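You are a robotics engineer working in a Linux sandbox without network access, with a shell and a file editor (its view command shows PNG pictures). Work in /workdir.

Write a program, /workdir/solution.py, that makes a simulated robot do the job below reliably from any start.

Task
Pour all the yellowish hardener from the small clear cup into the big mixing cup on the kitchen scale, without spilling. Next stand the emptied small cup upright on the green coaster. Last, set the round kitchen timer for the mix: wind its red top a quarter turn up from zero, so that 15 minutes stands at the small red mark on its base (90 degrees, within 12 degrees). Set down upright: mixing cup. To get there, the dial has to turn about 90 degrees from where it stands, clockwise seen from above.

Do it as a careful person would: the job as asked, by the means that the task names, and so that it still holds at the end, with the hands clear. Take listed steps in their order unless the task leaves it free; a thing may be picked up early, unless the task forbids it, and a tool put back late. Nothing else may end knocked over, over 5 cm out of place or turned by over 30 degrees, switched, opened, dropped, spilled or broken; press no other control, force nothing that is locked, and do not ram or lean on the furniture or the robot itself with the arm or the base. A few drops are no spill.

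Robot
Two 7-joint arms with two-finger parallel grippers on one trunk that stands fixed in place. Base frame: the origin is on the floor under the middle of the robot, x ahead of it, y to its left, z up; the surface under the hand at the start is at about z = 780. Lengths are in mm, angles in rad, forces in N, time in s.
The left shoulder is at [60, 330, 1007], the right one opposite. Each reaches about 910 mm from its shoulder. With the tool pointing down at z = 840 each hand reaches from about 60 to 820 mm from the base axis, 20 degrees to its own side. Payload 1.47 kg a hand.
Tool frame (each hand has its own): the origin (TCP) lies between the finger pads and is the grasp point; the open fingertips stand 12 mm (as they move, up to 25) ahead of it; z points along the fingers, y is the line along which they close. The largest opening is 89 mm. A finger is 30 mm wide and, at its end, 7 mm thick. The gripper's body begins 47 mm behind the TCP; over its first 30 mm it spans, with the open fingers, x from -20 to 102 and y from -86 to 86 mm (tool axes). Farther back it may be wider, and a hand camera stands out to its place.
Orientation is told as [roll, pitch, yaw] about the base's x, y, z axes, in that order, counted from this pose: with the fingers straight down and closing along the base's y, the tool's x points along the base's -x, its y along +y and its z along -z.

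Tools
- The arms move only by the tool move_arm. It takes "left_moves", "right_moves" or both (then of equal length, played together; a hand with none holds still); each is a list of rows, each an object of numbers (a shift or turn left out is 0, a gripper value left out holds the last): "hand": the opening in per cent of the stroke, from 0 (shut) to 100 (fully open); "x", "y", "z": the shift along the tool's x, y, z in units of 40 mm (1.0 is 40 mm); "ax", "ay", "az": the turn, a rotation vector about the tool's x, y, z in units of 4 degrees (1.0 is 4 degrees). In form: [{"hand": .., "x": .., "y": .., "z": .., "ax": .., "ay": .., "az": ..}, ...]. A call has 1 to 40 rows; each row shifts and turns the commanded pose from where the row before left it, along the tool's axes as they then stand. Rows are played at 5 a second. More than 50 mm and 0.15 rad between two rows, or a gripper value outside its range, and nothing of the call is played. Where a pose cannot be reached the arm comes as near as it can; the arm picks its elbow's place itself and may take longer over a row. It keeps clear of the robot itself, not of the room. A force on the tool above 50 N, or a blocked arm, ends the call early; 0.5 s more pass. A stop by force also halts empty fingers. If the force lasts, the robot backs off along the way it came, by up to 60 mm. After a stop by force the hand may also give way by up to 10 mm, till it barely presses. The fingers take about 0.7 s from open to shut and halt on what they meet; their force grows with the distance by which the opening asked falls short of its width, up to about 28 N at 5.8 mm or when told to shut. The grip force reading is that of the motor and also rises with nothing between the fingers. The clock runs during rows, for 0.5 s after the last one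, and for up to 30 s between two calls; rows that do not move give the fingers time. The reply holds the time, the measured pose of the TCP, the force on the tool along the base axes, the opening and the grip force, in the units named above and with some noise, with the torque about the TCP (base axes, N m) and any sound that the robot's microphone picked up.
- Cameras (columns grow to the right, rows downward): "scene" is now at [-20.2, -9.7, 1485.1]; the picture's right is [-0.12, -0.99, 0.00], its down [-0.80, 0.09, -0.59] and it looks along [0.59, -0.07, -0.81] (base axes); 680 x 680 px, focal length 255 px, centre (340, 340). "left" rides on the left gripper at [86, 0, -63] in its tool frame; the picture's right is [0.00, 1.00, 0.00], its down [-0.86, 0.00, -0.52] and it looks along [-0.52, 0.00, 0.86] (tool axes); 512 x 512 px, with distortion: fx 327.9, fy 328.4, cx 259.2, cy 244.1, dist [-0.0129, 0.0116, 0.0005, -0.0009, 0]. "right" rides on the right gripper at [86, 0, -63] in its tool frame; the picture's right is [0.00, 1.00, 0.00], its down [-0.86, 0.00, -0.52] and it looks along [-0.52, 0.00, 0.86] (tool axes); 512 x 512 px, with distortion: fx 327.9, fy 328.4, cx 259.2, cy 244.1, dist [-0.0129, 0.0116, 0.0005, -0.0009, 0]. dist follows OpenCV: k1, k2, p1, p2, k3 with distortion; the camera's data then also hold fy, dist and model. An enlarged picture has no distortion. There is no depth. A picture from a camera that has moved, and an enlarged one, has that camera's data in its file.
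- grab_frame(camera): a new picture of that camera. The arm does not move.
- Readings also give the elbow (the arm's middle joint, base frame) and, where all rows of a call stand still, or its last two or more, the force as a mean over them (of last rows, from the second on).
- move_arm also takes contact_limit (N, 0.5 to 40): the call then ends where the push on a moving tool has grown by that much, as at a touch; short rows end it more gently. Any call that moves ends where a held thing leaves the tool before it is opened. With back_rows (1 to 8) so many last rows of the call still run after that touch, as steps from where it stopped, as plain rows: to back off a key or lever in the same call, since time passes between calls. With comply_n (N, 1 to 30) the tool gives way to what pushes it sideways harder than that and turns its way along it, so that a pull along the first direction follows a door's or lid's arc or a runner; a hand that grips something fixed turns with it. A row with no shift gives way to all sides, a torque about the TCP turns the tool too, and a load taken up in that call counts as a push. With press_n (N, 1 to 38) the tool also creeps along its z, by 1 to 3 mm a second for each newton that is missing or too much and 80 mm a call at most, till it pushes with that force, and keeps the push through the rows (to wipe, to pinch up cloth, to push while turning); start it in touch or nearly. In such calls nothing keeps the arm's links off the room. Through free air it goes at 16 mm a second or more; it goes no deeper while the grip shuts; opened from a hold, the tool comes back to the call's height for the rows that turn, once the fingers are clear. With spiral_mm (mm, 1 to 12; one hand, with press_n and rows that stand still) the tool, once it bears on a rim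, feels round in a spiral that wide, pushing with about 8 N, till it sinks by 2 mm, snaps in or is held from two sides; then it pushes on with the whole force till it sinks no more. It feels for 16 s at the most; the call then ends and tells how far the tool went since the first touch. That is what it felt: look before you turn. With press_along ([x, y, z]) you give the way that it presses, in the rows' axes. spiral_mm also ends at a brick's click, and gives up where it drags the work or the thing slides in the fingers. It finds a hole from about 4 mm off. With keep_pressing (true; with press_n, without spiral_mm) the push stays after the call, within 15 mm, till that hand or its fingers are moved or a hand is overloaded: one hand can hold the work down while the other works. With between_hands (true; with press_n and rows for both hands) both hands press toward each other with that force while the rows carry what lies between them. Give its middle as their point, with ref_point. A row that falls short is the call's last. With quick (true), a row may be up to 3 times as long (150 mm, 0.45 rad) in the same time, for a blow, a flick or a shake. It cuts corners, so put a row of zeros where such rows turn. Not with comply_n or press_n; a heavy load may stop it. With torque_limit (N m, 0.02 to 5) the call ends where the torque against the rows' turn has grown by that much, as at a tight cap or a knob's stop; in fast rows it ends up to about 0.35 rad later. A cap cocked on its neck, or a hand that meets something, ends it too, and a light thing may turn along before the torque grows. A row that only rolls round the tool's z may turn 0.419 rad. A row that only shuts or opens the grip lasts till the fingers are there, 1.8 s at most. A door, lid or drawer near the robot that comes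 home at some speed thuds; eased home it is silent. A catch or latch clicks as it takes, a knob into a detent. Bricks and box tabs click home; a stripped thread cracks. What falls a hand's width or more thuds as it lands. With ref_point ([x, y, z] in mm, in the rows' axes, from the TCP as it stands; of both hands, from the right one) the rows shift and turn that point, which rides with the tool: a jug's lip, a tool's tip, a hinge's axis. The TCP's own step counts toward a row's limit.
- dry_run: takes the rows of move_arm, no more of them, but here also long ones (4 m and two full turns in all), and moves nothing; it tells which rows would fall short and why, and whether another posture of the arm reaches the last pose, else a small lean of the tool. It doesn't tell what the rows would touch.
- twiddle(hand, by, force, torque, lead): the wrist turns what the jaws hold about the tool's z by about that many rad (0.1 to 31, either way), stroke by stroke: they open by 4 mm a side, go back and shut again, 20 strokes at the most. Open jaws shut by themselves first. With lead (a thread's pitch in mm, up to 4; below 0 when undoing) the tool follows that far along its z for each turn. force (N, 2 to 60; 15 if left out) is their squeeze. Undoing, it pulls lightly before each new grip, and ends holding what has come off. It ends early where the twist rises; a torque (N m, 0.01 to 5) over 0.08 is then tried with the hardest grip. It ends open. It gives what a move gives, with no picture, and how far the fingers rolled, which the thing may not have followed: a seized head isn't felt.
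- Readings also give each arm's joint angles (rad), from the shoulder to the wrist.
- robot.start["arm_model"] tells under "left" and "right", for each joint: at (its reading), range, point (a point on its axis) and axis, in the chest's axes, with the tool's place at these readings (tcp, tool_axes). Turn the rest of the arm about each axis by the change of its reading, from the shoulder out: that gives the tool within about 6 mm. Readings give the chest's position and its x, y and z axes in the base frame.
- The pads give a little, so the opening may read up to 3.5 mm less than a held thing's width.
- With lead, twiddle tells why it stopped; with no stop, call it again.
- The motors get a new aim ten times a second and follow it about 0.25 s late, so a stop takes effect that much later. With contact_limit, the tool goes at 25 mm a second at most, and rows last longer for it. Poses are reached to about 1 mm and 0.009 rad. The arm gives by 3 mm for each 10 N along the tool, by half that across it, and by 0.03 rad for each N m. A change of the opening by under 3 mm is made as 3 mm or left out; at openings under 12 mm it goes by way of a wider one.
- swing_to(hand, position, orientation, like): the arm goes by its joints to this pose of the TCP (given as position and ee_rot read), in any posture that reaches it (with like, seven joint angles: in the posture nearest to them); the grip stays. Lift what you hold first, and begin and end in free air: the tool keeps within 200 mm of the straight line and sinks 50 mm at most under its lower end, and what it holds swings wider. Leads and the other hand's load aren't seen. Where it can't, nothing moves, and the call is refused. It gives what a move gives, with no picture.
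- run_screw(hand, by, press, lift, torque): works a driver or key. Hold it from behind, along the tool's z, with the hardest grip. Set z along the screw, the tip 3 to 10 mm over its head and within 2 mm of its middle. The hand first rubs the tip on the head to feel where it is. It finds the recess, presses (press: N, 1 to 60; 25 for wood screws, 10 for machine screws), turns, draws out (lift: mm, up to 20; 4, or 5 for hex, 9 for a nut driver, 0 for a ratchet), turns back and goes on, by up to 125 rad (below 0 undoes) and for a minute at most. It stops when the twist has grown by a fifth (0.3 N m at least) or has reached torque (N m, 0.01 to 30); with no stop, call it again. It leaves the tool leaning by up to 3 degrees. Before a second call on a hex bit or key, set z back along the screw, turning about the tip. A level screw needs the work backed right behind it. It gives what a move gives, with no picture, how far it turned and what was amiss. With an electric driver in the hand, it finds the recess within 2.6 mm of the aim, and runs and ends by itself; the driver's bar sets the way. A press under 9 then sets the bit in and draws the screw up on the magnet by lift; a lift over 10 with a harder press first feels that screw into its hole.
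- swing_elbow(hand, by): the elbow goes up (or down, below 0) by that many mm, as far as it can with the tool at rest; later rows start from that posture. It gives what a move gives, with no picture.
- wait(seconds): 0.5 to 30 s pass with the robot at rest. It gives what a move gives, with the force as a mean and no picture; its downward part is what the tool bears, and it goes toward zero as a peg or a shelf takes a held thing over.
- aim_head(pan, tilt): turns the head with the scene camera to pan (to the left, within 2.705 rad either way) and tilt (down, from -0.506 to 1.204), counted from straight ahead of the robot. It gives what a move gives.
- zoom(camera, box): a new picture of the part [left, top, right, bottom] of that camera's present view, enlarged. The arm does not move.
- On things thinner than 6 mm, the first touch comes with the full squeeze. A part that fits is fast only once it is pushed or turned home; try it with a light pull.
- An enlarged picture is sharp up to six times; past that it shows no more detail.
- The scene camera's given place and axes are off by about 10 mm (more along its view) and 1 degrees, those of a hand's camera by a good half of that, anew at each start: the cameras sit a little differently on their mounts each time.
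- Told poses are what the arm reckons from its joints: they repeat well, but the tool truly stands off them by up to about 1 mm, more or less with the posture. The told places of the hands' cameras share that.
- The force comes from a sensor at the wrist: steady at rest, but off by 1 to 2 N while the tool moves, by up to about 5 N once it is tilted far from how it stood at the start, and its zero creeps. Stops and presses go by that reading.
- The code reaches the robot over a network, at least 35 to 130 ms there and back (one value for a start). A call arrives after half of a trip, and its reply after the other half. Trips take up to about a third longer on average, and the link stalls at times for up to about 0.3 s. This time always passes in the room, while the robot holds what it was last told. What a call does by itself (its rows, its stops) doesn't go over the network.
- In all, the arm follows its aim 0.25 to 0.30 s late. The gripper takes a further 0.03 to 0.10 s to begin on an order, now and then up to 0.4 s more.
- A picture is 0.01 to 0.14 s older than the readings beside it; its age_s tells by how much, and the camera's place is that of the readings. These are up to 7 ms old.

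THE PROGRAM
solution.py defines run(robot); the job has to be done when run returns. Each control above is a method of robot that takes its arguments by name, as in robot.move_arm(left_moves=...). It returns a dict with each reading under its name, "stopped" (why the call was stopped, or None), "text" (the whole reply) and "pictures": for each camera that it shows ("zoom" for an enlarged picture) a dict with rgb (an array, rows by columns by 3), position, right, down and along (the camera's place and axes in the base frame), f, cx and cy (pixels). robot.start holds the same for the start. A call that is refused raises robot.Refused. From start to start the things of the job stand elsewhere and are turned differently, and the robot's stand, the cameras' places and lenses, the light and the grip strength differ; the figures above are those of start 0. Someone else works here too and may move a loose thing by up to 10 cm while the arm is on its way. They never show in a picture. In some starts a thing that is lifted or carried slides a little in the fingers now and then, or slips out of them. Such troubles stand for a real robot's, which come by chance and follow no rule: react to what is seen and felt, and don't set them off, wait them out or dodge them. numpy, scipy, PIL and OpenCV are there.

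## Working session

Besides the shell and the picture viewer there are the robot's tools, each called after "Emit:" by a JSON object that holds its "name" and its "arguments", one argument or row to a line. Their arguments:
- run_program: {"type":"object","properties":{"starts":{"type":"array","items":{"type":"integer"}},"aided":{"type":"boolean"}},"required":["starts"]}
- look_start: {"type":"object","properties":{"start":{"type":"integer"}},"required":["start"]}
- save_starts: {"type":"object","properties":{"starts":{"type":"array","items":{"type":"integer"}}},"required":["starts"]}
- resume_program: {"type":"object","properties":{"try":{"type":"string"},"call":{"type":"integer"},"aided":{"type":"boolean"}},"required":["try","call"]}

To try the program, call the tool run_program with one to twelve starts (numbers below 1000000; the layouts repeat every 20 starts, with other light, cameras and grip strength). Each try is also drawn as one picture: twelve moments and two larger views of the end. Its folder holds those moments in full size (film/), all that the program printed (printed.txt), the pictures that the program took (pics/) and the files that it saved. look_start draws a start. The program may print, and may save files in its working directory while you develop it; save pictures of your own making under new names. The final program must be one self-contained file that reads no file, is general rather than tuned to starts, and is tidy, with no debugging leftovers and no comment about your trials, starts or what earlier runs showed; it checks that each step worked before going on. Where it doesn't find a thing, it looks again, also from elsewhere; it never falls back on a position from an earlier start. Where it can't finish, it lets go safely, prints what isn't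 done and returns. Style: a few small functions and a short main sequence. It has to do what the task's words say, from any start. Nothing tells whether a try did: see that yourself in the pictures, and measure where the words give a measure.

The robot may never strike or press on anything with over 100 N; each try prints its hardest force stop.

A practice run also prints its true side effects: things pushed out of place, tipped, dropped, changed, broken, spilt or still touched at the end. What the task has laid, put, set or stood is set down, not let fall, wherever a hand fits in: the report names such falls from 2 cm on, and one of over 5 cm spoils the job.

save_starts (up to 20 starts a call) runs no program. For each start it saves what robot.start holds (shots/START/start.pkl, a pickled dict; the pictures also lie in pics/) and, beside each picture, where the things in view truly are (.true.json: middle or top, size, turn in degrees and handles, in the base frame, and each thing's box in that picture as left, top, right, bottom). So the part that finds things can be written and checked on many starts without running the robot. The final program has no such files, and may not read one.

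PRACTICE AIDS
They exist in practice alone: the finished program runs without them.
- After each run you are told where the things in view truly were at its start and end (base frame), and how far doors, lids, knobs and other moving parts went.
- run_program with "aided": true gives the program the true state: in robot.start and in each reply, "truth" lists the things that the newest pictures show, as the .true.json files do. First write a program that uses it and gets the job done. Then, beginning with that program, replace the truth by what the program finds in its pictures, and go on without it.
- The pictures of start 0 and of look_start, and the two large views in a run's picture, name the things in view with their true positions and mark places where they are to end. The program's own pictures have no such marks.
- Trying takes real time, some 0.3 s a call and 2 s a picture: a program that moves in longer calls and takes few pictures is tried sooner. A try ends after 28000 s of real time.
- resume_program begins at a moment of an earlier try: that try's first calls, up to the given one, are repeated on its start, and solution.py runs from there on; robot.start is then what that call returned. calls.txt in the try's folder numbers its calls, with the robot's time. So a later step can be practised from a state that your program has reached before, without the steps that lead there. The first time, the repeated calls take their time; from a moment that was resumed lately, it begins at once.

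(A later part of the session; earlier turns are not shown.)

View /tmp/a.png

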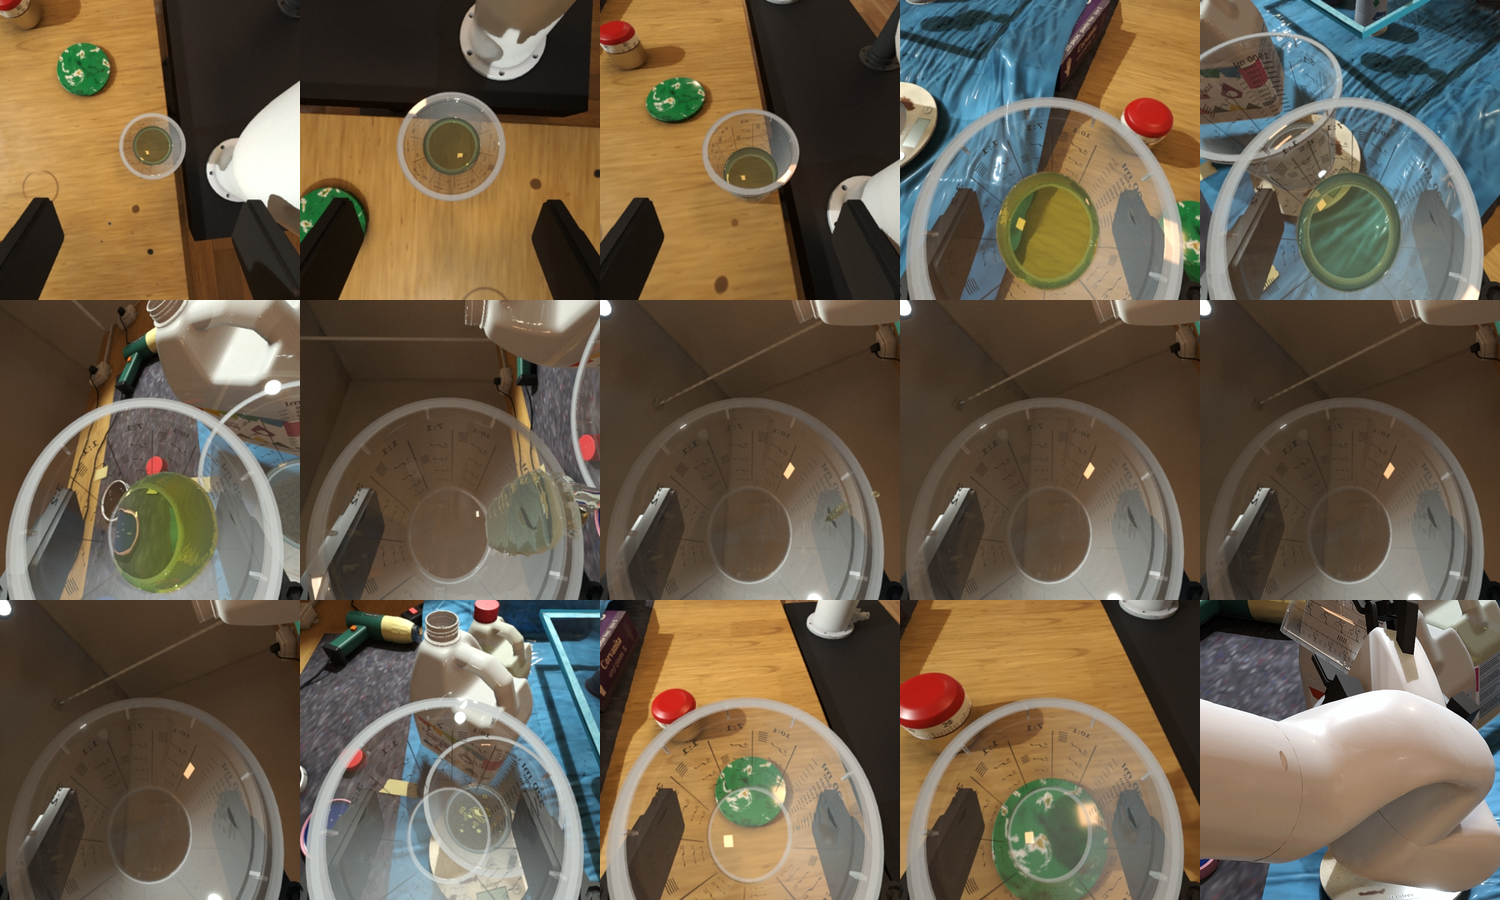

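```bash
cd /workdir; ls; ls dev runs; cat dev/lib.py dev/exp.py dev/k4.py dev/t7.py
```

```text
dev
pics
runs
shots
solution.py
start0
dev:
exp.py
k4.py
kin.py
lib.py
looks.sh
mont.py
plan.py
plan2.py
plan3.py
plan4.py
sim.py
st.py
t1.py
t2.py
t3.py
t4.py
t5.py
t6.py
t7.py
tour.py

runs:
002_start0
003_start8
004_start8
005_start12
006_start2
006_start4
007_start4
008_start4
009_start8
010_start2
010_start4
import numpy as np, cv2
from scipy.spatial.transform import Rotation as Rot
R0 = np.diag([-1.0, 1.0, -1.0])
UP = np.array([0, 0, 1.0])
def rpy2R(rpy): return Rot.from_euler('xyz', rpy).as_matrix() @ R0
def R2rpy(R): return Rot.from_matrix(R @ R0).as_euler('xyz')
def rot(axis, ang): return Rot.from_rotvec(np.asarray(axis, float) / np.linalg.norm(axis) * ang).as_matrix()
def side_R(az, dip):
    a = np.array([np.cos(az), np.sin(az), 0])
    z = a * np.cos(dip) - UP * np.sin(dip)
    x = a * np.sin(dip) + UP * np.cos(dip)
    return np.column_stack([x, np.cross(z, x), z])
def pose(r, hand): return np.array(r[hand + '_position']), rpy2R(r[hand + '_ee_rot'])
def rows_to(p, R, poses, step=30., turn=0.12):
    rows = []
    for q, Q in poses:
        rv = Rot.from_matrix(R.T @ Q).as_rotvec()
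        n = max(1, int(np.ceil(max(np.linalg.norm(q - p) / step, np.linalg.norm(rv) / turn))))
        for i in range(n):
            d = R.T @ (q - p) / (n - i)
            a = np.degrees(rv / n) / 4
            rows.append(dict(x=d[0] / 40, y=d[1] / 40, z=d[2] / 40, ax=a[0], ay=a[1], az=a[2]))
            p = p + R @ d; R = R @ Rot.from_rotvec(rv / n).as_matrix()
    return [{k: float(v) for k, v in r.items()} for r in rows]
def project(pic, P):
    d = np.asarray(P, float) - pic['position']
    z = d @ pic['along']; x = d @ pic['right'] / z; y = d @ pic['down'] / z
    if 'dist' in pic:
        k1, k2, p1, p2, k3 = pic['dist']; r2 = x * x + y * y; g = 1 + k1 * r2 + k2 * r2 ** 2 + k3 * r2 ** 3
        x, y = x * g + 2 * p1 * x * y + p2 * (r2 + 2 * x * x), y * g + p1 * (r2 + 2 * y * y) + 2 * p2 * x * y
    return np.stack([pic['cx'] + pic['f'] * x, pic['cy'] + pic.get('fy', pic['f']) * y], -1)
import pickle
class X:
    def __init__(s, robot):
        s.robot = robot; s.r = robot.start; s.T = {}; s.note(s.r)
    def note(s, r):
        if 'left_position' in r: s.r = r
        for t in r.get('truth', []): s.T[t['name']] = t
        return r
    def c(s, n): return np.array(s.T[n]['centre'])
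    def say(s, hand, tag=''):
        r = s.r
        print(tag, 't', r['t'], 'p', r[hand + '_position'], 'w', r[hand + '_width'], 'g', r[hand + '_grasp_force'], 'F', r[hand + '_ft_force'], 'M', r[hand + '_moment'], 'stop', r['stopped'], 'q', r[hand + '_joint angles'], [(k, v) for k, v in r.items() if 'sound' in k or 'heard' in k])
    def go(s, hand, poses, step=40, turn=0.14, tag='go', **kw):
        p, R = pose(s.r, hand)
        rows = rows_to(p, R, poses, step, turn)
        for i in range(0, len(rows), 40):
            s.note(s.robot.move_arm(**{hand + '_moves': rows[i:i + 40]}, **kw))
            if s.r['stopped']: break
        p, R = pose(s.r, hand)
        s.say(hand, '%s err %s %s' % (tag, np.round(p - poses[-1][0], 1), np.round(np.degrees(Rot.from_matrix(R @ poses[-1][1].T).as_rotvec()), 1)))
    def grip(s, hand, mm, n=3):
        s.note(s.robot.move_arm(**{hand + '_moves': [dict(hand=float(np.clip(mm / 0.889, 0, 100)))] + [{}] * n}))
        s.say(hand, 'grip %.0f' % mm)
    def pic(s, cam):
        return s.note(s.robot.grab_frame(camera=cam))['pictures'][cam]
    def zoom(s, cam, P, half):
        pic = s.pic(cam)
        u = project(pic, P); h = half * pic['f'] / np.linalg.norm(P - pic['position'])
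        try:
            return s.note(s.robot.zoom(camera=cam, box=[int(u[0] - h), int(u[1] - h), int(u[0] + h), int(u[1] + h)]))['pictures']['zoom']
        except s.robot.Refused as e: print('refused', e)
    def tell(s, *names):
        for n in names: print('   ', {k: v for k, v in s.T.get(n, {}).items() if k in ('name', 'centre', 'yaw', 'tilt', 'now', 'foot_top_z') or k not in ('size', 'moves', 'axis', 'pivot', 'shut_open', 'box', 'handles')})
from scipy.optimize import least_squares
DIP = np.radians(30); SH = np.array([60, 330, 0.])
def hz(az): return np.array([np.cos(az), np.sin(az), 0])
class Kin:
    def __init__(s, start, hand):
        m = start['arm_model'][hand]; s.at = np.array(m['at']); s.ax = np.array(m['axis']); c = np.array(start['chest position'])
        s.pt = np.array(m['point']) + c; s.tcp = np.array(m['tcp']) + c; s.R = np.array(m['tool_axes']).T; s.rng = np.array(m['range'])
    def fk(s, q):
        R, t = np.eye(3), np.zeros(3)
        for Q, pt in zip(Rot.from_rotvec(s.ax * (q - s.at)[:, None]).as_matrix(), s.pt):
            R, t = R @ Q, t + R @ (pt - Q @ pt)
        return R @ s.tcp + t, R @ s.R
    def ik(s, p, R, like):
        def res(q):
            P, Q = s.fk(q)
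            return np.r_[(P - p) / 300, Rot.from_matrix(Q @ R.T).as_rotvec(), 0.01 * (q - like)]
        return least_squares(res, like).x
def polar(P): d = P - SH; return np.hypot(d[0], d[1]), np.arctan2(d[1], d[0])
def grasp_az(P):
    rho, rad = polar(P); return rad - np.radians(np.interp(rho, [200, 620], [75, 28]))
def grasp_like(P):
    rho, rad = polar(P)
    T = np.array([[130, -1.4, .5, .1, 2.66, -2.64, -1.04, 0], [250, -1.3, .58, .3, 2.5, -2.35, -1.0, .2], [420, -1.1, .65, .45, 2.35, -1.8, -.85, .25], [620, -.7, .75, .4, 2.08, -1.1, -.65, .2]])
    q = np.array([np.interp(rho, T[:, 0], T[:, i]) for i in range(1, 8)]); q[0] -= rad
    return q
POUR_LIKE = np.array([-0.2, 0.62, 0.6, 1.45, -1.45, 0.38, 1.25])
def run(robot):
    x = X(robot); h = 'left'; K = Kin(robot.start, h)
    ut = np.array([np.cos(DIP), 0, -np.sin(DIP)])
    def to(q):
        p, R = K.fk(q)
        x.note(robot.swing_to(hand=h, position=p.tolist(), orientation=R2rpy(R).tolist(), like=q.tolist()))
        if x.r['stopped']: print('STOPPED', x.r['stopped'])
    def swing(p, R, like, tag):
        q = K.ik(p, R, like); to(q); x.say(h, '%s err %s' % (tag, np.round(pose(x.r, h)[0] - p, 1)))
    def carry(p, R, like, tag):
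        qb = K.ik(p, R, like); qa = np.array(x.r['left_joint angles']); n = int(np.ceil(np.abs(qb - qa).max() / 0.4))
        for f in np.linspace(0, 1, n + 1)[1:]:
            ql = qa + f * (qb - qa)
            q = least_squares(lambda q: np.r_[5 * (K.fk(q)[1] @ ut)[:2], q - ql], ql).x
            try: to(q)
            except robot.Refused as e:
                print('REFUSED', f); x.go(h, [K.fk(q)], step=25, turn=0.06)
            print('   via', x.r['t'], x.r['left_position'], np.round(np.array(x.r['left_joint angles']) - q, 2), x.r['left_width'], x.r['left_grasp_force'])
            if tag == 'prepour' and f < 1: look('via')
        x.say(h, '%s err %s' % (tag, np.round(pose(x.r, h)[0] - p, 1)))
    def look(tag):
        x.pic(h); p, R = pose(x.r, h); t = x.T['small mixing cup']
        print('LOOK', tag, 't', x.r['t'], 'cup', t['centre'], 'tilt', t['tilt'], 'intool', np.round(R.T @ (np.array(t['centre']) - p), 1), 'w', x.r['left_width'], 'g', x.r['left_grasp_force'], 'coaster', x.T['resin coaster']['centre'], 'big', x.T['mixing cup']['centre'])
    def view(P, az, dip, dist):
        R = side_R(az, dip); return P - R @ (np.array([86, 0, -63]) + dist * np.array([-0.517, 0, 0.856])), R
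    x.note(robot.aim_head(pan=0, tilt=0.95)); x.pic('scene')
    x.note(robot.zoom(camera='scene', box=[140, 200, 540, 600]))
    x.go('right', [(np.array([350, -330, 1200.]), R0)])
    x.pic('scene')
    for k in range(3):
        cup = x.c('small mixing cup'); az = grasp_az(cup); rim = np.array([cup[0], cup[1], 870])
        R = side_R(az, DIP); a = hz(az)
        ct = np.array([0, 0, 11]) + 38 * R.T @ UP
        pg = rim - R @ ct; like = grasp_like(cup)
        swing(*view(rim, az, 1.03, 270), like, 'v0'); look('v0')
        if np.linalg.norm(x.c('small mixing cup') - cup) > 3: continue
        swing(*view(rim, az - 1.4, 1.03, 170), like, 'v1'); look('v1')
        swing(*view(rim, az, 1.03, 170), like, 'v2'); look('v2')
        swing(*view(rim, az, DIP, 190), like, 'v3'); look('v3')
        if np.linalg.norm(x.c('small mixing cup') - cup) > 3: continue
        x.go(h, [(pg - 70 * a + 20 * UP, R)], step=25); look('pre')
        if np.linalg.norm(x.c('small mixing cup') - cup) > 3: x.go(h, [(pg - 80 * a + 120 * UP, R)]); continue
        x.go(h, [(pg - 50 * a, R), (pg, R)], step=12); look('at')
        if np.linalg.norm(x.c('small mixing cup') - cup) > 3: x.go(h, [(pg - 80 * a, R), (pg - 80 * a + 120 * UP, R)]); continue
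        break
    for w in (76, 66): x.grip(h, w, 1)
    look('gripped')
    x.go(h, [(pg + 20 * UP, R)], step=8); look('lift20')
    x.go(h, [(pg + 100 * UP, R)], step=20); look('lifted')
    big = x.c('mixing cup'); azb = polar(big)[1] + np.radians(15); Rb = side_R(azb, DIP); ab = hz(azb); d = np.cross(ab, UP)
    lip_t = ct + 39 * Rb.T @ d
    def at(deg, hgt):
        Q = rot(np.cross(UP, d), np.radians(deg)) @ Rb
        return np.array([big[0], big[1], 964 + hgt]) - 8 * d - Q @ lip_t, Q
    carry(at(0, 150)[0], Rb, POUR_LIKE, 'prepour'); look('prepour')
    path = [(0, 125), (20, 115), (40, 95), (50, 80), (60, 70), (70, 62), (90, 58), (105, 58), (120, 62)]
    print(robot.dry_run(left_moves=rows_to(*pose(x.r, h), [at(*k) for k in path], 100, 0.2))['text'])
    x.go(h, [at(*k) for k in path[:3]], step=15, turn=0.06, tag='tilt40'); look('40')
    x.go(h, [at(*k) for k in path[3:7]], step=10, turn=0.025, tag='tilt90'); look('90')
    x.go(h, [at(*k) for k in path[7:]], step=10, turn=0.04, tag='tilt120'); look('120')
    for k in range(3):
        x.note(robot.wait(seconds=4)); look('drain')
    x.zoom('scene', big + [0, 0, 60], 170)
    x.go(h, [at(*k) for k in path[::-1][1:]] + [at(0, 150)], step=15, turn=0.08, tag='back'); look('back')
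    for k in range(3):
        co = x.c('resin coaster'); az = grasp_az(co); R = side_R(az, DIP); a = hz(az)
        pg = np.array([co[0], co[1], 879]) - R @ ct
        carry(pg - 60 * a + 100 * UP, R, grasp_like(co), 'overcoaster'); look('overcoaster')
        x.go(h, [(pg + 20 * UP, R)], step=30, turn=0.1); look('above')
        if np.linalg.norm(x.c('resin coaster') - co) < 3: break
        x.go(h, [(pg + 100 * UP, R)])
    x.go(h, [(pg - 8 * UP, R)], step=3, contact_limit=3); look('down')
    x.grip(h, 89)
    p, R = pose(x.r, h)
    x.go(h, [(p - 70 * a, R), (p - 70 * a + 90 * UP, R)], step=15); look('end')
```

```bash
cd /workdir; cat dev/kin.py dev/sim.py; cat dev/t2.py; cat dev/mont.py; ls runs/010*/ runs/010*2/pics runs/003*/pics
```

```text
import pickle, sys
sys.path.insert(0, '/workdir/dev')
from lib import *
from scipy.optimize import least_squares
S = pickle.load(open('/workdir/shots/0/start.pkl', 'rb'))
class Arm:
    def __init__(s, hand):
        m = S['arm_model'][hand]; s.at = np.array(m['at']); s.ax = np.array(m['axis']); s.ax /= np.linalg.norm(s.ax, axis=1)[:, None]
        s.pt = np.array(m['point']) + [0, 0, 1007]; s.tcp = np.array(m['tcp']) + [0, 0, 1007]; s.R = np.array(m['tool_axes']).T; s.rng = np.array(m['range'])
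    def fk(s, q):
        R = np.eye(3); t = np.zeros(3); pts = []; axs = []
        for i in range(7):
            pts.append(R @ s.pt[i] + t); axs.append(R @ s.ax[i])
            Q = Rot.from_rotvec(s.ax[i] * (q[i] - s.at[i])).as_matrix()
            t = t + R @ (s.pt[i] - Q @ s.pt[i]); R = R @ Q
        return R @ s.tcp + t, R @ s.R, np.array(pts), np.array(axs)
    def ik(s, p, R, q0, it=60):
        q = np.array(q0, float)
        for _ in range(it):
            P, Q, pts, axs = s.fk(q)
            e = np.r_[(p - P) / 300, Rot.from_matrix(R @ Q.T).as_rotvec()]
            if np.linalg.norm(e) < 1e-4: break
            J = np.vstack([np.cross(axs, P - pts).T / 300, axs.T])
            dq = J.T @ np.linalg.solve(J @ J.T + 1e-3 * np.eye(6), e)
            q = np.clip(q + dq * min(1, 0.3 / np.abs(dq).max()), s.rng[:, 0], s.rng[:, 1])
        return q, np.linalg.norm(e)
if __name__ == '__main__':
    A = Arm('left')
    p, R, pts, _ = A.fk([0.995, 0.227, -0.904, 2.374, -0.379, -0.714, 0.408]); print(p, R2rpy(R), pts)
    q0 = np.array([0.995, 0.227, -0.904, 2.374, -0.379, -0.714, 0.408])
    for cup in [(223, 207), (224, 263), (236, 82), (375, 300), (294, 117), (497, 18), (452, 260), (255, -90), (378, -126), (234, 184), (200, 350)]:
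        rel = np.array(cup) - [60, 330]; rad = np.arctan2(rel[1], rel[0])
        print(cup, 'rho %.0f radial %.0f' % (np.linalg.norm(rel), np.degrees(rad)))
        for off in (0, -30, -60, -90):
            az = rad + np.radians(off); Rg = side_R(az, np.radians(25)); pg = np.array([*cup, 838.])
            q = q0; pa, Ra, _, _ = A.fk(q); 
            for tgt in (pg + [0, 0, 150], pg):
                pa, Ra, _, _ = A.fk(q); rv = Rot.from_matrix(Rg @ Ra.T).as_rotvec()
                for f in np.linspace(0, 1, 15)[1:]:
                    q, e = A.ik(pa + f * (tgt - pa), Rot.from_rotvec(rv * f).as_matrix() @ Ra, q)
            _, _, pts, _ = A.fk(q)
            print('    off', off, 'e %.3f' % e, np.round(q, 2), 'elbow', np.round(pts[3]), 'wrist', np.round(pts[5]))
import sys; sys.path.insert(0, '/workdir/dev')
from kin import *
def rodr(a, t):
    K = np.array([[0, -a[2], a[1]], [a[2], 0, -a[0]], [-a[1], a[0], 0]])
    return np.eye(3) + np.sin(t) * K + (1 - np.cos(t)) * K @ K
class Fast(Arm):
    def fk(s, q):
        R = np.eye(3); t = np.zeros(3); pts = np.zeros((7, 3)); axs = np.zeros((7, 3))
        for i in range(7):
            pts[i] = R @ s.pt[i] + t; axs[i] = R @ s.ax[i]
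            R = R @ rodr(s.ax[i], q[i] - s.at[i]); t = pts[i] - R @ s.pt[i]
        return R @ s.tcp + t, R @ s.R, pts, axs
    def track(s, q, poses, step=25., turn=0.1, it=3):
        out = []; worst = 0
        pa, Ra, _, _ = s.fk(q)
        for p, R in poses:
            rv = Rot.from_matrix(R @ Ra.T).as_rotvec()
            n = max(1, int(np.ceil(max(np.linalg.norm(p - pa) / step, np.linalg.norm(rv) / turn))))
            for f in np.linspace(0, 1, n + 1)[1:]:
                q, e = s.ik(pa + f * (p - pa), Rot.from_rotvec(rv * f).as_matrix() @ Ra, q, it + 1)
                out.append(q); worst = max(worst, e)
            pa, Ra = p, R
        return np.array(out), worst
if __name__ == '__main__':
    A = Fast('left')
    q = np.array(pickle.load(open('/workdir/shots/12/start.pkl', 'rb'))['left_joint angles'])
    Q, w = A.track(q, [(np.array([450, 200, 1100.]), rot(UP, 1.57) @ R0), (np.array([480, 200, 1100.]), rot(UP, 2.6) @ R0), (np.array([560, 150, 1000.]), side_R(-0.7, 0.7))])
    print(np.round(Q[-1], 2), w, 'real [1.227, -0.246, -0.82, 2.424, 1.004, 0.112, -1.323]')
    real = [[1.227, -0.246, -0.82, 2.424, 1.004, 0.112, -1.323], [2.147, -1.312, -1.635, 2.796, 0.496, -0.841, -1.681], [2.405, -1.365, -1.731, 2.564, 0.449, -0.86, -1.679], [2.386, -1.281, -1.639, 2.569, 0.567, -0.833, -1.677], [2.124, -0.773, -1.056, 2.149, 1.815, -0.552, -2.349], [3.063, -1.162, -1.62, 0.545, 1.6, -0.864, -2.885]]
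    for a, b in zip(real, real[1:]):
        Q, w = A.track(np.array(a), [A.fk(b)[:2]]); print(np.round(Q[-1], 2), round(w, 3), 'real', b)
    q = np.array(S['left_joint angles'])
    for tgt, b in [((np.array([450, 200, 1100.]), rot(UP, 1.57) @ R0), [0.665, -0.232, -0.297, 1.892, -0.066, 1.475, -1.185]), ((np.array([450, 200, 1100.]), rot(UP, 2.8) @ R0), [0.518, -0.227, -0.169, 1.897, -0.04, 1.464, 0.014]), ((np.array([650, 180, 1050.]), side_R(-0.3, 0.3)), [0.995, 0.227, -0.904, 2.374, -0.379, -0.714, 0.408])]:
        Q, w = A.track(q, [tgt]); print(np.round(Q[-1], 2), round(w, 3), 'real', b); q = np.array(b)
def run(robot):
    x = X(robot)
    x.pic('scene')
    d = x.c('dial'); h = 'right'
    x.go(h, [(d + [0, 0, 80], R0)])
    x.pic(h); x.tell('dial', 'kitchen timer')
    x.go(h, [(np.array([d[0], d[1], 840.]), R0)], step=10)
    x.grip(h, 66); x.grip(h, 0)
    x.note(robot.move_arm(right_moves=[{}] * 5, press_n=10)); x.say(h, 'press')
    x.note(robot.move_arm(right_moves=[{}] * 3 + [dict(az=1.5)] * 15 + [{}] * 3, press_n=10)); x.say(h, 'turn')
    print(x.r['text'])
    x.pic(h); x.tell('dial', 'kitchen timer')
    x.grip(h, 89)
    p, R = pose(x.r, h)
    x.go(h, [(p + [0, 0, 40], R)])
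    x.zoom(h, d, 50); x.tell('dial', 'kitchen timer')
import sys
from PIL import Image
def mont(files, out, cols=3, size=512):
    rows=(len(files)+cols-1)//cols
    im=Image.new('RGB',(cols*size,rows*size))
    for j,f in enumerate(files):
        a=f if isinstance(f,Image.Image) else (Image.open(f) if isinstance(f,str) else Image.fromarray(f))
        a=a.convert('RGB'); s=size/max(a.size)
        im.paste(a.resize((int(a.size[0]*s),int(a.size[1]*s)),Image.LANCZOS),((j%cols)*size,(j//cols)*size))
    im.save(out)
if __name__=='__main__':
    mont(sys.argv[4:], sys.argv[1], int(sys.argv[2]), int(sys.argv[3]))
runs/003_start8/pics:
000_left.json
000_left.png
000_right.json
000_right.png
000_scene.json
000_scene.png
003_right.json
003_right.png
004_zoom.json
004_zoom.png
007_right.json
007_right.png
008_zoom.json
008_zoom.png
010_right.json
010_right.png
011_zoom.json
011_zoom.png
013_right.json
013_right.png
014_zoom.json
014_zoom.png
017_right.json
017_right.png
018_zoom.json
018_zoom.png
028_right.json
028_right.png
029_scene.json
029_scene.png
030_zoom.json
030_zoom.png
032_right.json
032_right.png
034_right.json
034_right.png
037_right.json
037_right.png
039_right.json
039_right.png
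041_right.json
041_right.png
044_right.json
044_right.png
047_right.json
047_right.png
048_zoom.json
048_zoom.png
051_right.json
051_right.png

runs/010_start2/:
calls.txt
film
film.png
pics
printed.txt
solution.py

runs/010_start2/pics:
000_left.json
000_left.png
000_right.json
000_right.png
000_scene.json
000_scene.png
002_scene.json
002_scene.png
003_zoom.json
003_zoom.png
005_scene.json
005_scene.png
008_left.json
008_left.png
010_left.json
010_left.png
012_left.json
012_left.png
015_left.json
015_left.png
017_left.json
017_left.png
019_left.json
019_left.png
023_left.json
023_left.png
025_left.json
025_left.png
028_left.json
028_left.png
030_left.json
030_left.png
032_left.json
032_left.png
034_left.json
034_left.png
037_left.json
037_left.png
039_left.json
039_left.png
043_left.json
043_left.png
046_left.json
046_left.png
048_left.json
048_left.png
051_left.json
051_left.png
053_left.json
053_left.png
056_left.json
056_left.png
057_scene.json
057_scene.png
058_zoom.json
058_zoom.png
061_left.json
061_left.png
067_left.json
067_left.png
069_left.json
069_left.png
071_left.json
071_left.png
075_left.json
075_left.png

runs/010_start4/:
calls.txt
film
film.png
pics
printed.txt
solution.py
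```

```bash
cd /workdir; python3 dev/mont.py /tmp/m1.png 4 400 runs/010_start2/pics/{002_scene,003_zoom,008_left,010_left,012_left,015_left,017_left,019_left,023_left,028_left,034_left,039_left,056_left,067_left,069_left,075_left}.png; cat runs/010_start2/printed.txt | cut -c1-260; cat runs/010_start2/pics/008_left.json; python3 -c "
import pickle
s=pickle.load(open('shots/0/start.pkl','rb'))
print(s.keys()); print(s['arm_model']); print({k:(v if k!='rgb' else 0) for k,v in s['pictures']['scene'].items()})"
```

```text
go err [ 0.2 -0.1  0.6] [0.1 0.  0.2] t 4.0 p [350.2, -330.1, 1200.6] w 88.9 g 0.0 F [-0.3, 0.2, 0.1] M [-0.02, -0.05, 0.0] stop None q [0.597, -0.569, -0.347, 1.829, -0.19, 1.848, -2.897] []
v0 err [-0.   0.3 -0.1] t 11.3 p [229.1, 303.6, 1041.6] w 88.9 g 0.1 F [0.8, 0.1, -1.9] M [-0.16, 0.11, -0.07] stop None q [-0.904, -0.421, 0.29, 2.407, -2.649, -1.555, 0.67] []
LOOK v0 t 11.3 cup [224.0, 263.0, 825.0] tilt 0 intool [-76.5   0.9 206.7] w 88.9 g 0.1 coaster [331.0, 113.0, 784.0] big [799.0, 135.0, 882.0]
v1 err [ 0.2 -0.3 -0.5] t 13.2 p [265.0, 264.5, 941.2] w 88.9 g 0.0 F [-0.7, -1.4, 0.3] M [0.17, -0.12, -0.09] stop None q [-0.112, 0.166, 0.311, 2.154, -3.06, -1.36, 0.208] []
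LOOK v1 t 13.2 cup [224.0, 263.0, 825.0] tilt 0 intool [-25.2   0.7 120.6] w 88.9 g 0.0 coaster [331.0, 113.0, 784.0] big [799.0, 135.0, 882.0]
v2 err [ 0.1 -0.1 -0.6] t 15.2 p [229.2, 303.4, 941.1] w 88.9 g 0.1 F [0.8, 0.0, -1.8] M [-0.15, 0.1, -0.06] stop None q [-0.883, -0.264, 0.288, 2.601, -2.646, -1.234, 0.557] []
LOOK v2 t 15.2 cup [224.0, 263.0, 825.0] tilt 0 intool [-25.4   0.  120.4] w 88.9 g 0.1 coaster [331.0, 113.0, 784.0] big [799.0, 135.0, 882.0]
v3 err [-0.3  0.7 -0. ] t 16.8 p [233.8, 343.2, 930.4] w 88.9 g 0.1 F [1.2, 0.4, -3.0] M [-0.41, 0.13, -0.16] stop None q [-0.993, 0.298, 0.141, 2.435, -2.656, -1.388, 0.262] []
LOOK v3 t 16.8 cup [224.0, 263.0, 825.0] tilt 0 intool [-51.5  -0.5 122.4] w 88.9 g 0.1 coaster [331.0, 113.0, 784.0] big [799.0, 135.0, 882.0]
go err [ 0.   0.2 -0.4] [ 0.   0.1 -0.1] t 18.2 p [234.0, 342.1, 857.1] w 88.9 g 0.1 F [1.1, 0.4, -2.8] M [-0.39, 0.12, -0.13] stop None q [-0.981, 0.529, 0.112, 2.405, -2.665, -1.203, 0.173] []
LOOK pre t 18.2 cup [224.0, 263.0, 825.0] tilt 0 intool [12.1 -0.3 85.1] w 88.9 g 0.1 coaster [331.0, 113.0, 784.0] big [799.0, 135.0, 882.0]
go err [ 0.4 -0.9 -0.1] [ 0.2 -0.3  0.1] t 20.6 p [225.6, 271.6, 837.4] w 88.9 g 0.1 F [1.3, 0.6, -3.1] M [-0.43, 0.13, -0.16] stop None q [-0.941, 0.524, 0.178, 2.594, -2.534, -1.016, 0.099] []
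LOOK at t 20.6 cup [224.0, 263.0, 825.0] tilt 0 intool [-6.3  0.6 13.8] w 88.9 g 0.1 coaster [331.0, 113.0, 784.0] big [799.0, 135.0, 882.0]
grip 76 t 22.0 p [225.5, 271.9, 837.3] w 75.9 g 0.1 F [1.0, 0.6, -2.9] M [-0.42, 0.11, -0.14] stop None q [-0.942, 0.525, 0.176, 2.594, -2.532, -1.016, 0.098] []
grip 66 t 23.9 p [225.5, 272.1, 837.8] w 72.1 g 18.5 F [1.2, 1.9, 0.3] M [-0.45, 0.14, -0.16] stop None q [-0.941, 0.524, 0.176, 2.594, -2.532, -1.018, 0.099] []
LOOK gripped t 23.9 cup [225.0, 262.0, 825.0] tilt 0 intool [-6.  -0.7 15.1] w 72.1 g 18.5 coaster [331.0, 113.0, 784.0] big [799.0, 135.0, 882.0]
go err [ 0.1 -0.5 -0.3] [ 0.2 -0.2 -0.3] t 25.3 p [225.3, 272.0, 857.2] w 72.1 g 18.0 F [1.2, 0.4, -3.8] M [-0.4, 0.13, -0.15] stop None q [-0.93, 0.447, 0.182, 2.609, -2.534, -1.072, 0.133] []
LOOK lift20 t 25.3 cup [225.0, 262.0, 844.0] tilt 0 intool [-6.4 -1.  15.2] w 72.1 g 18.0 coaster [331.0, 113.0, 784.0] big [799.0, 135.0, 882.0]
go err [ 0.  -0.2  0. ] [ 0.   0.2 -0.2] t 27.1 p [225.2, 272.3, 937.5] w 72.1 g 17.8 F [1.2, 0.6, -3.9] M [-0.42, 0.13, -0.16] stop None q [-0.906, 0.143, 0.195, 2.635, -2.522, -1.318, 0.272] []
LOOK lifted t 27.1 cup [224.0, 262.0, 925.0] tilt 0 intool [-5.6 -0.2 15.2] w 72.1 g 17.8 coaster [331.0, 113.0, 784.0] big [799.0, 135.0, 882.0]
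   via 28.7 [339.2, 230.8, 918.9] [ 0.04 -0.01 -0.04  0.    0.01 -0.01 -0.01] 72.1 18.1
LOOK via t 28.7 cup [340.0, 221.0, 906.0] tilt 1 intool [-6.1 -0.4 15. ] w 72.1 g 18.1 coaster [331.0, 113.0, 784.0] big [799.0, 135.0, 882.0]
   via 30.1 [492.3, 177.8, 938.4] [ 0.04 -0.01 -0.04  0.    0.01 -0.01 -0.01] 72.1 18.2
LOOK via t 30.1 cup [496.0, 168.0, 926.0] tilt 1 intool [-5.3  0.1 15.3] w 72.1 g 18.2 coaster [331.0, 113.0, 784.0] big [799.0, 135.0, 882.0]
   via 31.6 [646.6, 160.3, 991.5] [ 0.03 -0.   -0.04 -0.01 -0.01 -0.01  0.02] 72.1 17.7
LOOK via t 31.6 cup [654.0, 152.0, 980.0] tilt 1 intool [-4.2  1.2 15.4] w 72.1 g 17.7 coaster [331.0, 113.0, 784.0] big [799.0, 135.0, 882.0]
   via 33.1 [740.9, 168.4, 1036.9] [ 0.05 -0.01 -0.07 -0.    0.   -0.03  0.02] 72.1 17.6
LOOK via t 33.1 cup [751.0, 163.0, 1025.0] tilt 1 intool [-4.6  1.8 15.7] w 72.1 g 17.6 coaster [331.0, 113.0, 784.0] big [842.0, 135.0, 882.0]
   via 34.5 [788.9, 182.6, 1081.6] [ 0.03 -0.01 -0.05  0.    0.03 -0.02 -0.01] 72.1 18.1
prepour err [-0.4  0.6  0.1] t 34.5 p [788.9, 182.6, 1081.6] w 72.1 g 18.1 F [1.4, 2.8, -1.7] M [-0.21, 0.01, -0.35] stop None q [-0.271, 0.461, 0.552, 1.583, -1.367, 0.326, 1.26] []
LOOK prepour t 34.5 cup [799.0, 182.0, 1070.0] tilt 1 intool [-5.   0.6 14.5] w 72.1 g 18.1 coaster [331.0, 113.0, 784.0] big [842.0, 135.0, 882.0]
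every row is in reach
tilt40 err [ 0.6 -0.8  0.4] [-0.3  0.1  0.5] t 38.4 p [789.8, 192.9, 1059.6] w 72.1 g 17.6 F [0.9, 2.6, -0.4] M [-0.19, 0.12, -0.3] stop None q [-0.026, 0.483, 0.417, 1.566, -1.658, 0.733, 1.021] []
LOOK 40 t 38.4 cup [800.0, 200.0, 1050.0] tilt 40 intool [-5.1  0.8 14.8] w 72.1 g 17.6 coaster [331.0, 113.0, 784.0] big [842.0, 135.0, 882.0]
tilt90 err [-0.2  0.2 -0.3] [-0.1  0.1 -0.3] t 46.5 p [789.1, 175.7, 1060.7] w 72.1 g 17.6 F [1.0, 2.8, 0.9] M [-0.09, 0.15, -0.29] stop None q [0.216, 0.592, 0.293, 1.567, -2.033, 1.164, 0.614] []
LOOK 90 t 46.5 cup [799.0, 187.0, 1061.0] tilt 90 intool [-4.9 -0.3 14.2] w 72.1 g 17.6 coaster [331.0, 113.0, 784.0] big [842.0, 135.0, 882.0]
tilt120 err [-0.4 -0.6 -0.4] [ 0.4  0.  -0.1] t 50.1 p [789.0, 151.0, 1075.6] w 72.1 g 17.3 F [1.3, 3.1, 1.0] M [0.05, 0.1, -0.33] stop None q [0.347, 0.649, 0.169, 1.574, -2.246, 1.314, 0.318] []
LOOK 120 t 50.1 cup [799.0, 161.0, 1082.0] tilt 120 intool [-5.3 -0.5 14.6] w 72.1 g 17.3 coaster [331.0, 113.0, 784.0] big [842.0, 135.0, 882.0]
LOOK drain t 54.9 cup [799.0, 161.0, 1082.0] tilt 120 intool [-5.  -0.8 14.4] w 72.1 g 17.6 coaster [331.0, 113.0, 784.0] big [842.0, 135.0, 882.0]
LOOK drain t 59.7 cup [799.0, 161.0, 1082.0] tilt 120 intool [-5.  -0.8 14.4] w 72.1 g 17.3 coaster [331.0, 113.0, 784.0] big [842.0, 135.0, 882.0]
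LOOK drain t 64.5 cup [799.0, 161.0, 1082.0] tilt 120 intool [-5.  -0.8 14.4] w 72.1 g 17.1 coaster [331.0, 113.0, 784.0] big [842.0, 135.0, 882.0]
back err [-0.2  0.6 -0.1] [-0.  0. -0.] t 72.4 p [789.1, 182.6, 1081.4] w 72.1 g 17.4 F [1.1, 2.7, -1.0] M [-0.18, -0.02, -0.35] stop None q [-0.255, 0.457, 0.531, 1.585, -1.36, 0.319, 1.264] []
LOOK back t 72.4 cup [800.0, 182.0, 1070.0] tilt 1 intool [-4.4  0.6 15.1] w 72.1 g 17.4 coaster [331.0, 113.0, 784.0] big [842.0, 135.0, 882.0]
   via 73.9 [726.9, 129.5, 1031.8] [-0.01  0.    0.01 -0.   -0.02  0.    0.02] 72.1 16.6
   via 75.3 [615.1, 101.5, 987.2] [-0.03  0.01  0.04 -0.   -0.01  0.01  0.  ] 72.1 16.8
   via 76.8 [469.7, 123.8, 948.5] [ 0.01  0.   -0.01 -0.01 -0.   -0.    0.  ] 72.1 17.6
   via 78.0 [339.7, 182.3, 946.4] [-0.01  0.    0.01 -0.   -0.    0.    0.  ] 72.1 17.4
overcoaster err [-0.   0.3 -0.1] t 78.0 p [339.7, 182.3, 946.4] w 72.1 g 17.4 F [1.0, 0.5, -3.1] M [-0.41, 0.12, -0.15] stop None q [-0.586, 0.283, 0.344, 2.372, -2.21, -1.216, 0.534] []
LOOK overcoaster t 78.0 cup [339.0, 172.0, 934.0] tilt 1 intool [-5.6 -0.6 15.1] w 72.1 g 17.4 coaster [331.0, 113.0, 784.0] big [842.0, 135.0, 882.0]
go err [ 0.2 -0.8 -0.4] [-0.1 -0.  -0.1] t 79.6 p [332.4, 121.7, 866.1] w 72.1 g 17.2 F [1.4, 0.5, -3.1] M [-0.41, 0.15, -0.16] stop None q [-0.506, 0.508, 0.394, 2.452, -2.049, -0.953, 0.318] []
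LOOK above t 79.6 cup [331.0, 112.0, 854.0] tilt 1 intool [-5.6  0.2 14.5] w 72.1 g 17.2 coaster [331.0, 113.0, 784.0] big [842.0, 135.0, 882.0]
go err [-0.2  0.1  8.4] [-0.1 -0.  -0.1] t 82.3 p [332.0, 122.6, 846.9] w 72.1 g 17.6 F [1.3, 0.6, -2.6] M [-0.4, 0.12, -0.15] stop stopped in row 9 (left hand): the force on the tool changed by as much as was asked; the commanded pose now lies on the row's li
LOOK down t 82.3 cup [331.0, 112.0, 834.0] tilt 0 intool [-5.9 -0.3 15.7] w 72.1 g 17.6 coaster [331.0, 113.0, 784.0] big [842.0, 135.0, 882.0]
grip 89 t 84.1 p [331.9, 122.5, 846.9] w 88.9 g 0.0 F [1.4, 0.6, -2.8] M [-0.41, 0.13, -0.17] stop None q [-0.506, 0.576, 0.38, 2.447, -2.042, -0.918, 0.26] []
go err [-0.2  0.4  0.7] [ 0.2 -0.1  0.1] t 87.0 p [340.5, 192.3, 937.6] w 88.9 g 0.1 F [1.3, 0.6, -2.9] M [-0.43, 0.13, -0.16] stop None q [-0.546, 0.305, 0.269, 2.367, -2.22, -1.223, 0.499] []
LOOK end t 87.0 cup [331.0, 112.0, 834.0] tilt 0 intool [-49.1  -0.4 121.9] w 88.9 g 0.1 coaster [331.0, 113.0, 784.0] big [842.0, 135.0, 882.0]
{"position": [222.4, 263.2, 1140.2], "right": [-0.9921, 0.1252, -0.0058], "down": [0.1252, 0.9921, 0.0029], "along": [0.0061, 0.0021, -1.0], "f": 327.9, "cx": 259.2, "cy": 244.1, "fy": 328.4, "dist": [-0.0129, 0.0116, 0.0005, -0.0009, 0], "model": "radial", "age_s": 0.027}dict_keys(['stopped', 'text', 't', 'left_position', 'left_ee_rot', 'left_ft_force', 'left_moment', 'left_width', 'left_grasp_force', 'left_joint angles', 'left_elbow', 'right_position', 'right_ee_rot', 'right_ft_force', 'right_moment', 'right_width', 'right_grasp_force', 'right_joint angles', 'right_elbow', 'chest position', 'chest axes', 'head pan, tilt', 'pictures', 'arm_model'])
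{'left': {'at': [0.98402, -0.33074, -0.32271, 1.63223, -0.10629, 1.82282, -2.49093], 'range': [[-3.05433, 3.05433], [-2.02458, 2.05949], [-3.05433, 3.05433], [-0.05236, 3.15905], [-3.05433, 3.05433], [-1.65806, 3.10669], [-3.05433, 3.05433]], 'point': [[60.0, 330.0, 0.0], [60.0, 330.0, 0.0], [7.3, 409.2, 277.1], [47.3, 379.2, 293.3], [300.8, 196.5, 453.3], [300.8, 196.5, 453.3], [361.2, 150.4, 356.3]], 'axis': [[0.0, 0.0, -1.0], [0.8327, 0.5537, 0.0], [0.1798, -0.2705, -0.9458], [0.6237, 0.7749, -0.103], [-0.7703, 0.5868, -0.2494], [0.6061, 0.7954, -0.0002], [0.0001, 0.0002, 1.0]], 'slides': [False, False, False, False, False, False, False], 'tcp': [361.2, 150.3, 206.5], 'tool_axes': [[-1.0, 0.0005, 0.0001], [0.0005, 1.0, -0.0002], [-0.0001, -0.0002, -1.0]]}, 'right': {'at': [0.7278, -0.17349, 0.02094, 1.22051, 0.00419, 2.09422, -2.39162], 'range': [[-3.05433, 3.05433], [-2.02458, 2.05949], [-3.05433, 3.05433], [-0.05236, 3.15905], [-3.05433, 3.05433], [-1.65806, 3.10669], [-3.05433, 3.05433]], 'point': [[60.0, -330.0, 0.0], [60.0, -330.0, 0.0], [22.2, -363.7, 288.6], [60.1, -328.4, 297.7], [248.4, -152.4, 536.1], [248.4, -152.4, 536.1], [304.0, -100.5, 439.1]], 'axis': [[0.0, 0.0, 1.0], [-0.6652, 0.7467, 0.0], [-0.1289, -0.1149, 0.985], [-0.6805, 0.7327, -0.0036], [0.6332, 0.5906, 0.5002], [-0.6821, 0.7313, 0.0], [0.0002, 0.0002, -1.0]], 'slides': [False, False, False, False, False, False, False], 'tcp': [304.0, -100.5, 289.3], 'tool_axes': [[-1.0, -0.0006, -0.0002], [-0.0006, 1.0, 0.0002], [0.0002, 0.0002, -1.0]]}}
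{'position': array([ -20.2,   -9.7, 1485.1]), 'right': array([-0.1175, -0.9931,  0.    ]), 'down': array([-0.8005,  0.0947, -0.5918]), 'along': array([ 0.5877, -0.0696, -0.8061]), 'f': 254.7, 'cx': 340.0, 'cy': 340.0, 'age_s': 0.046, 'rgb': 0}
```

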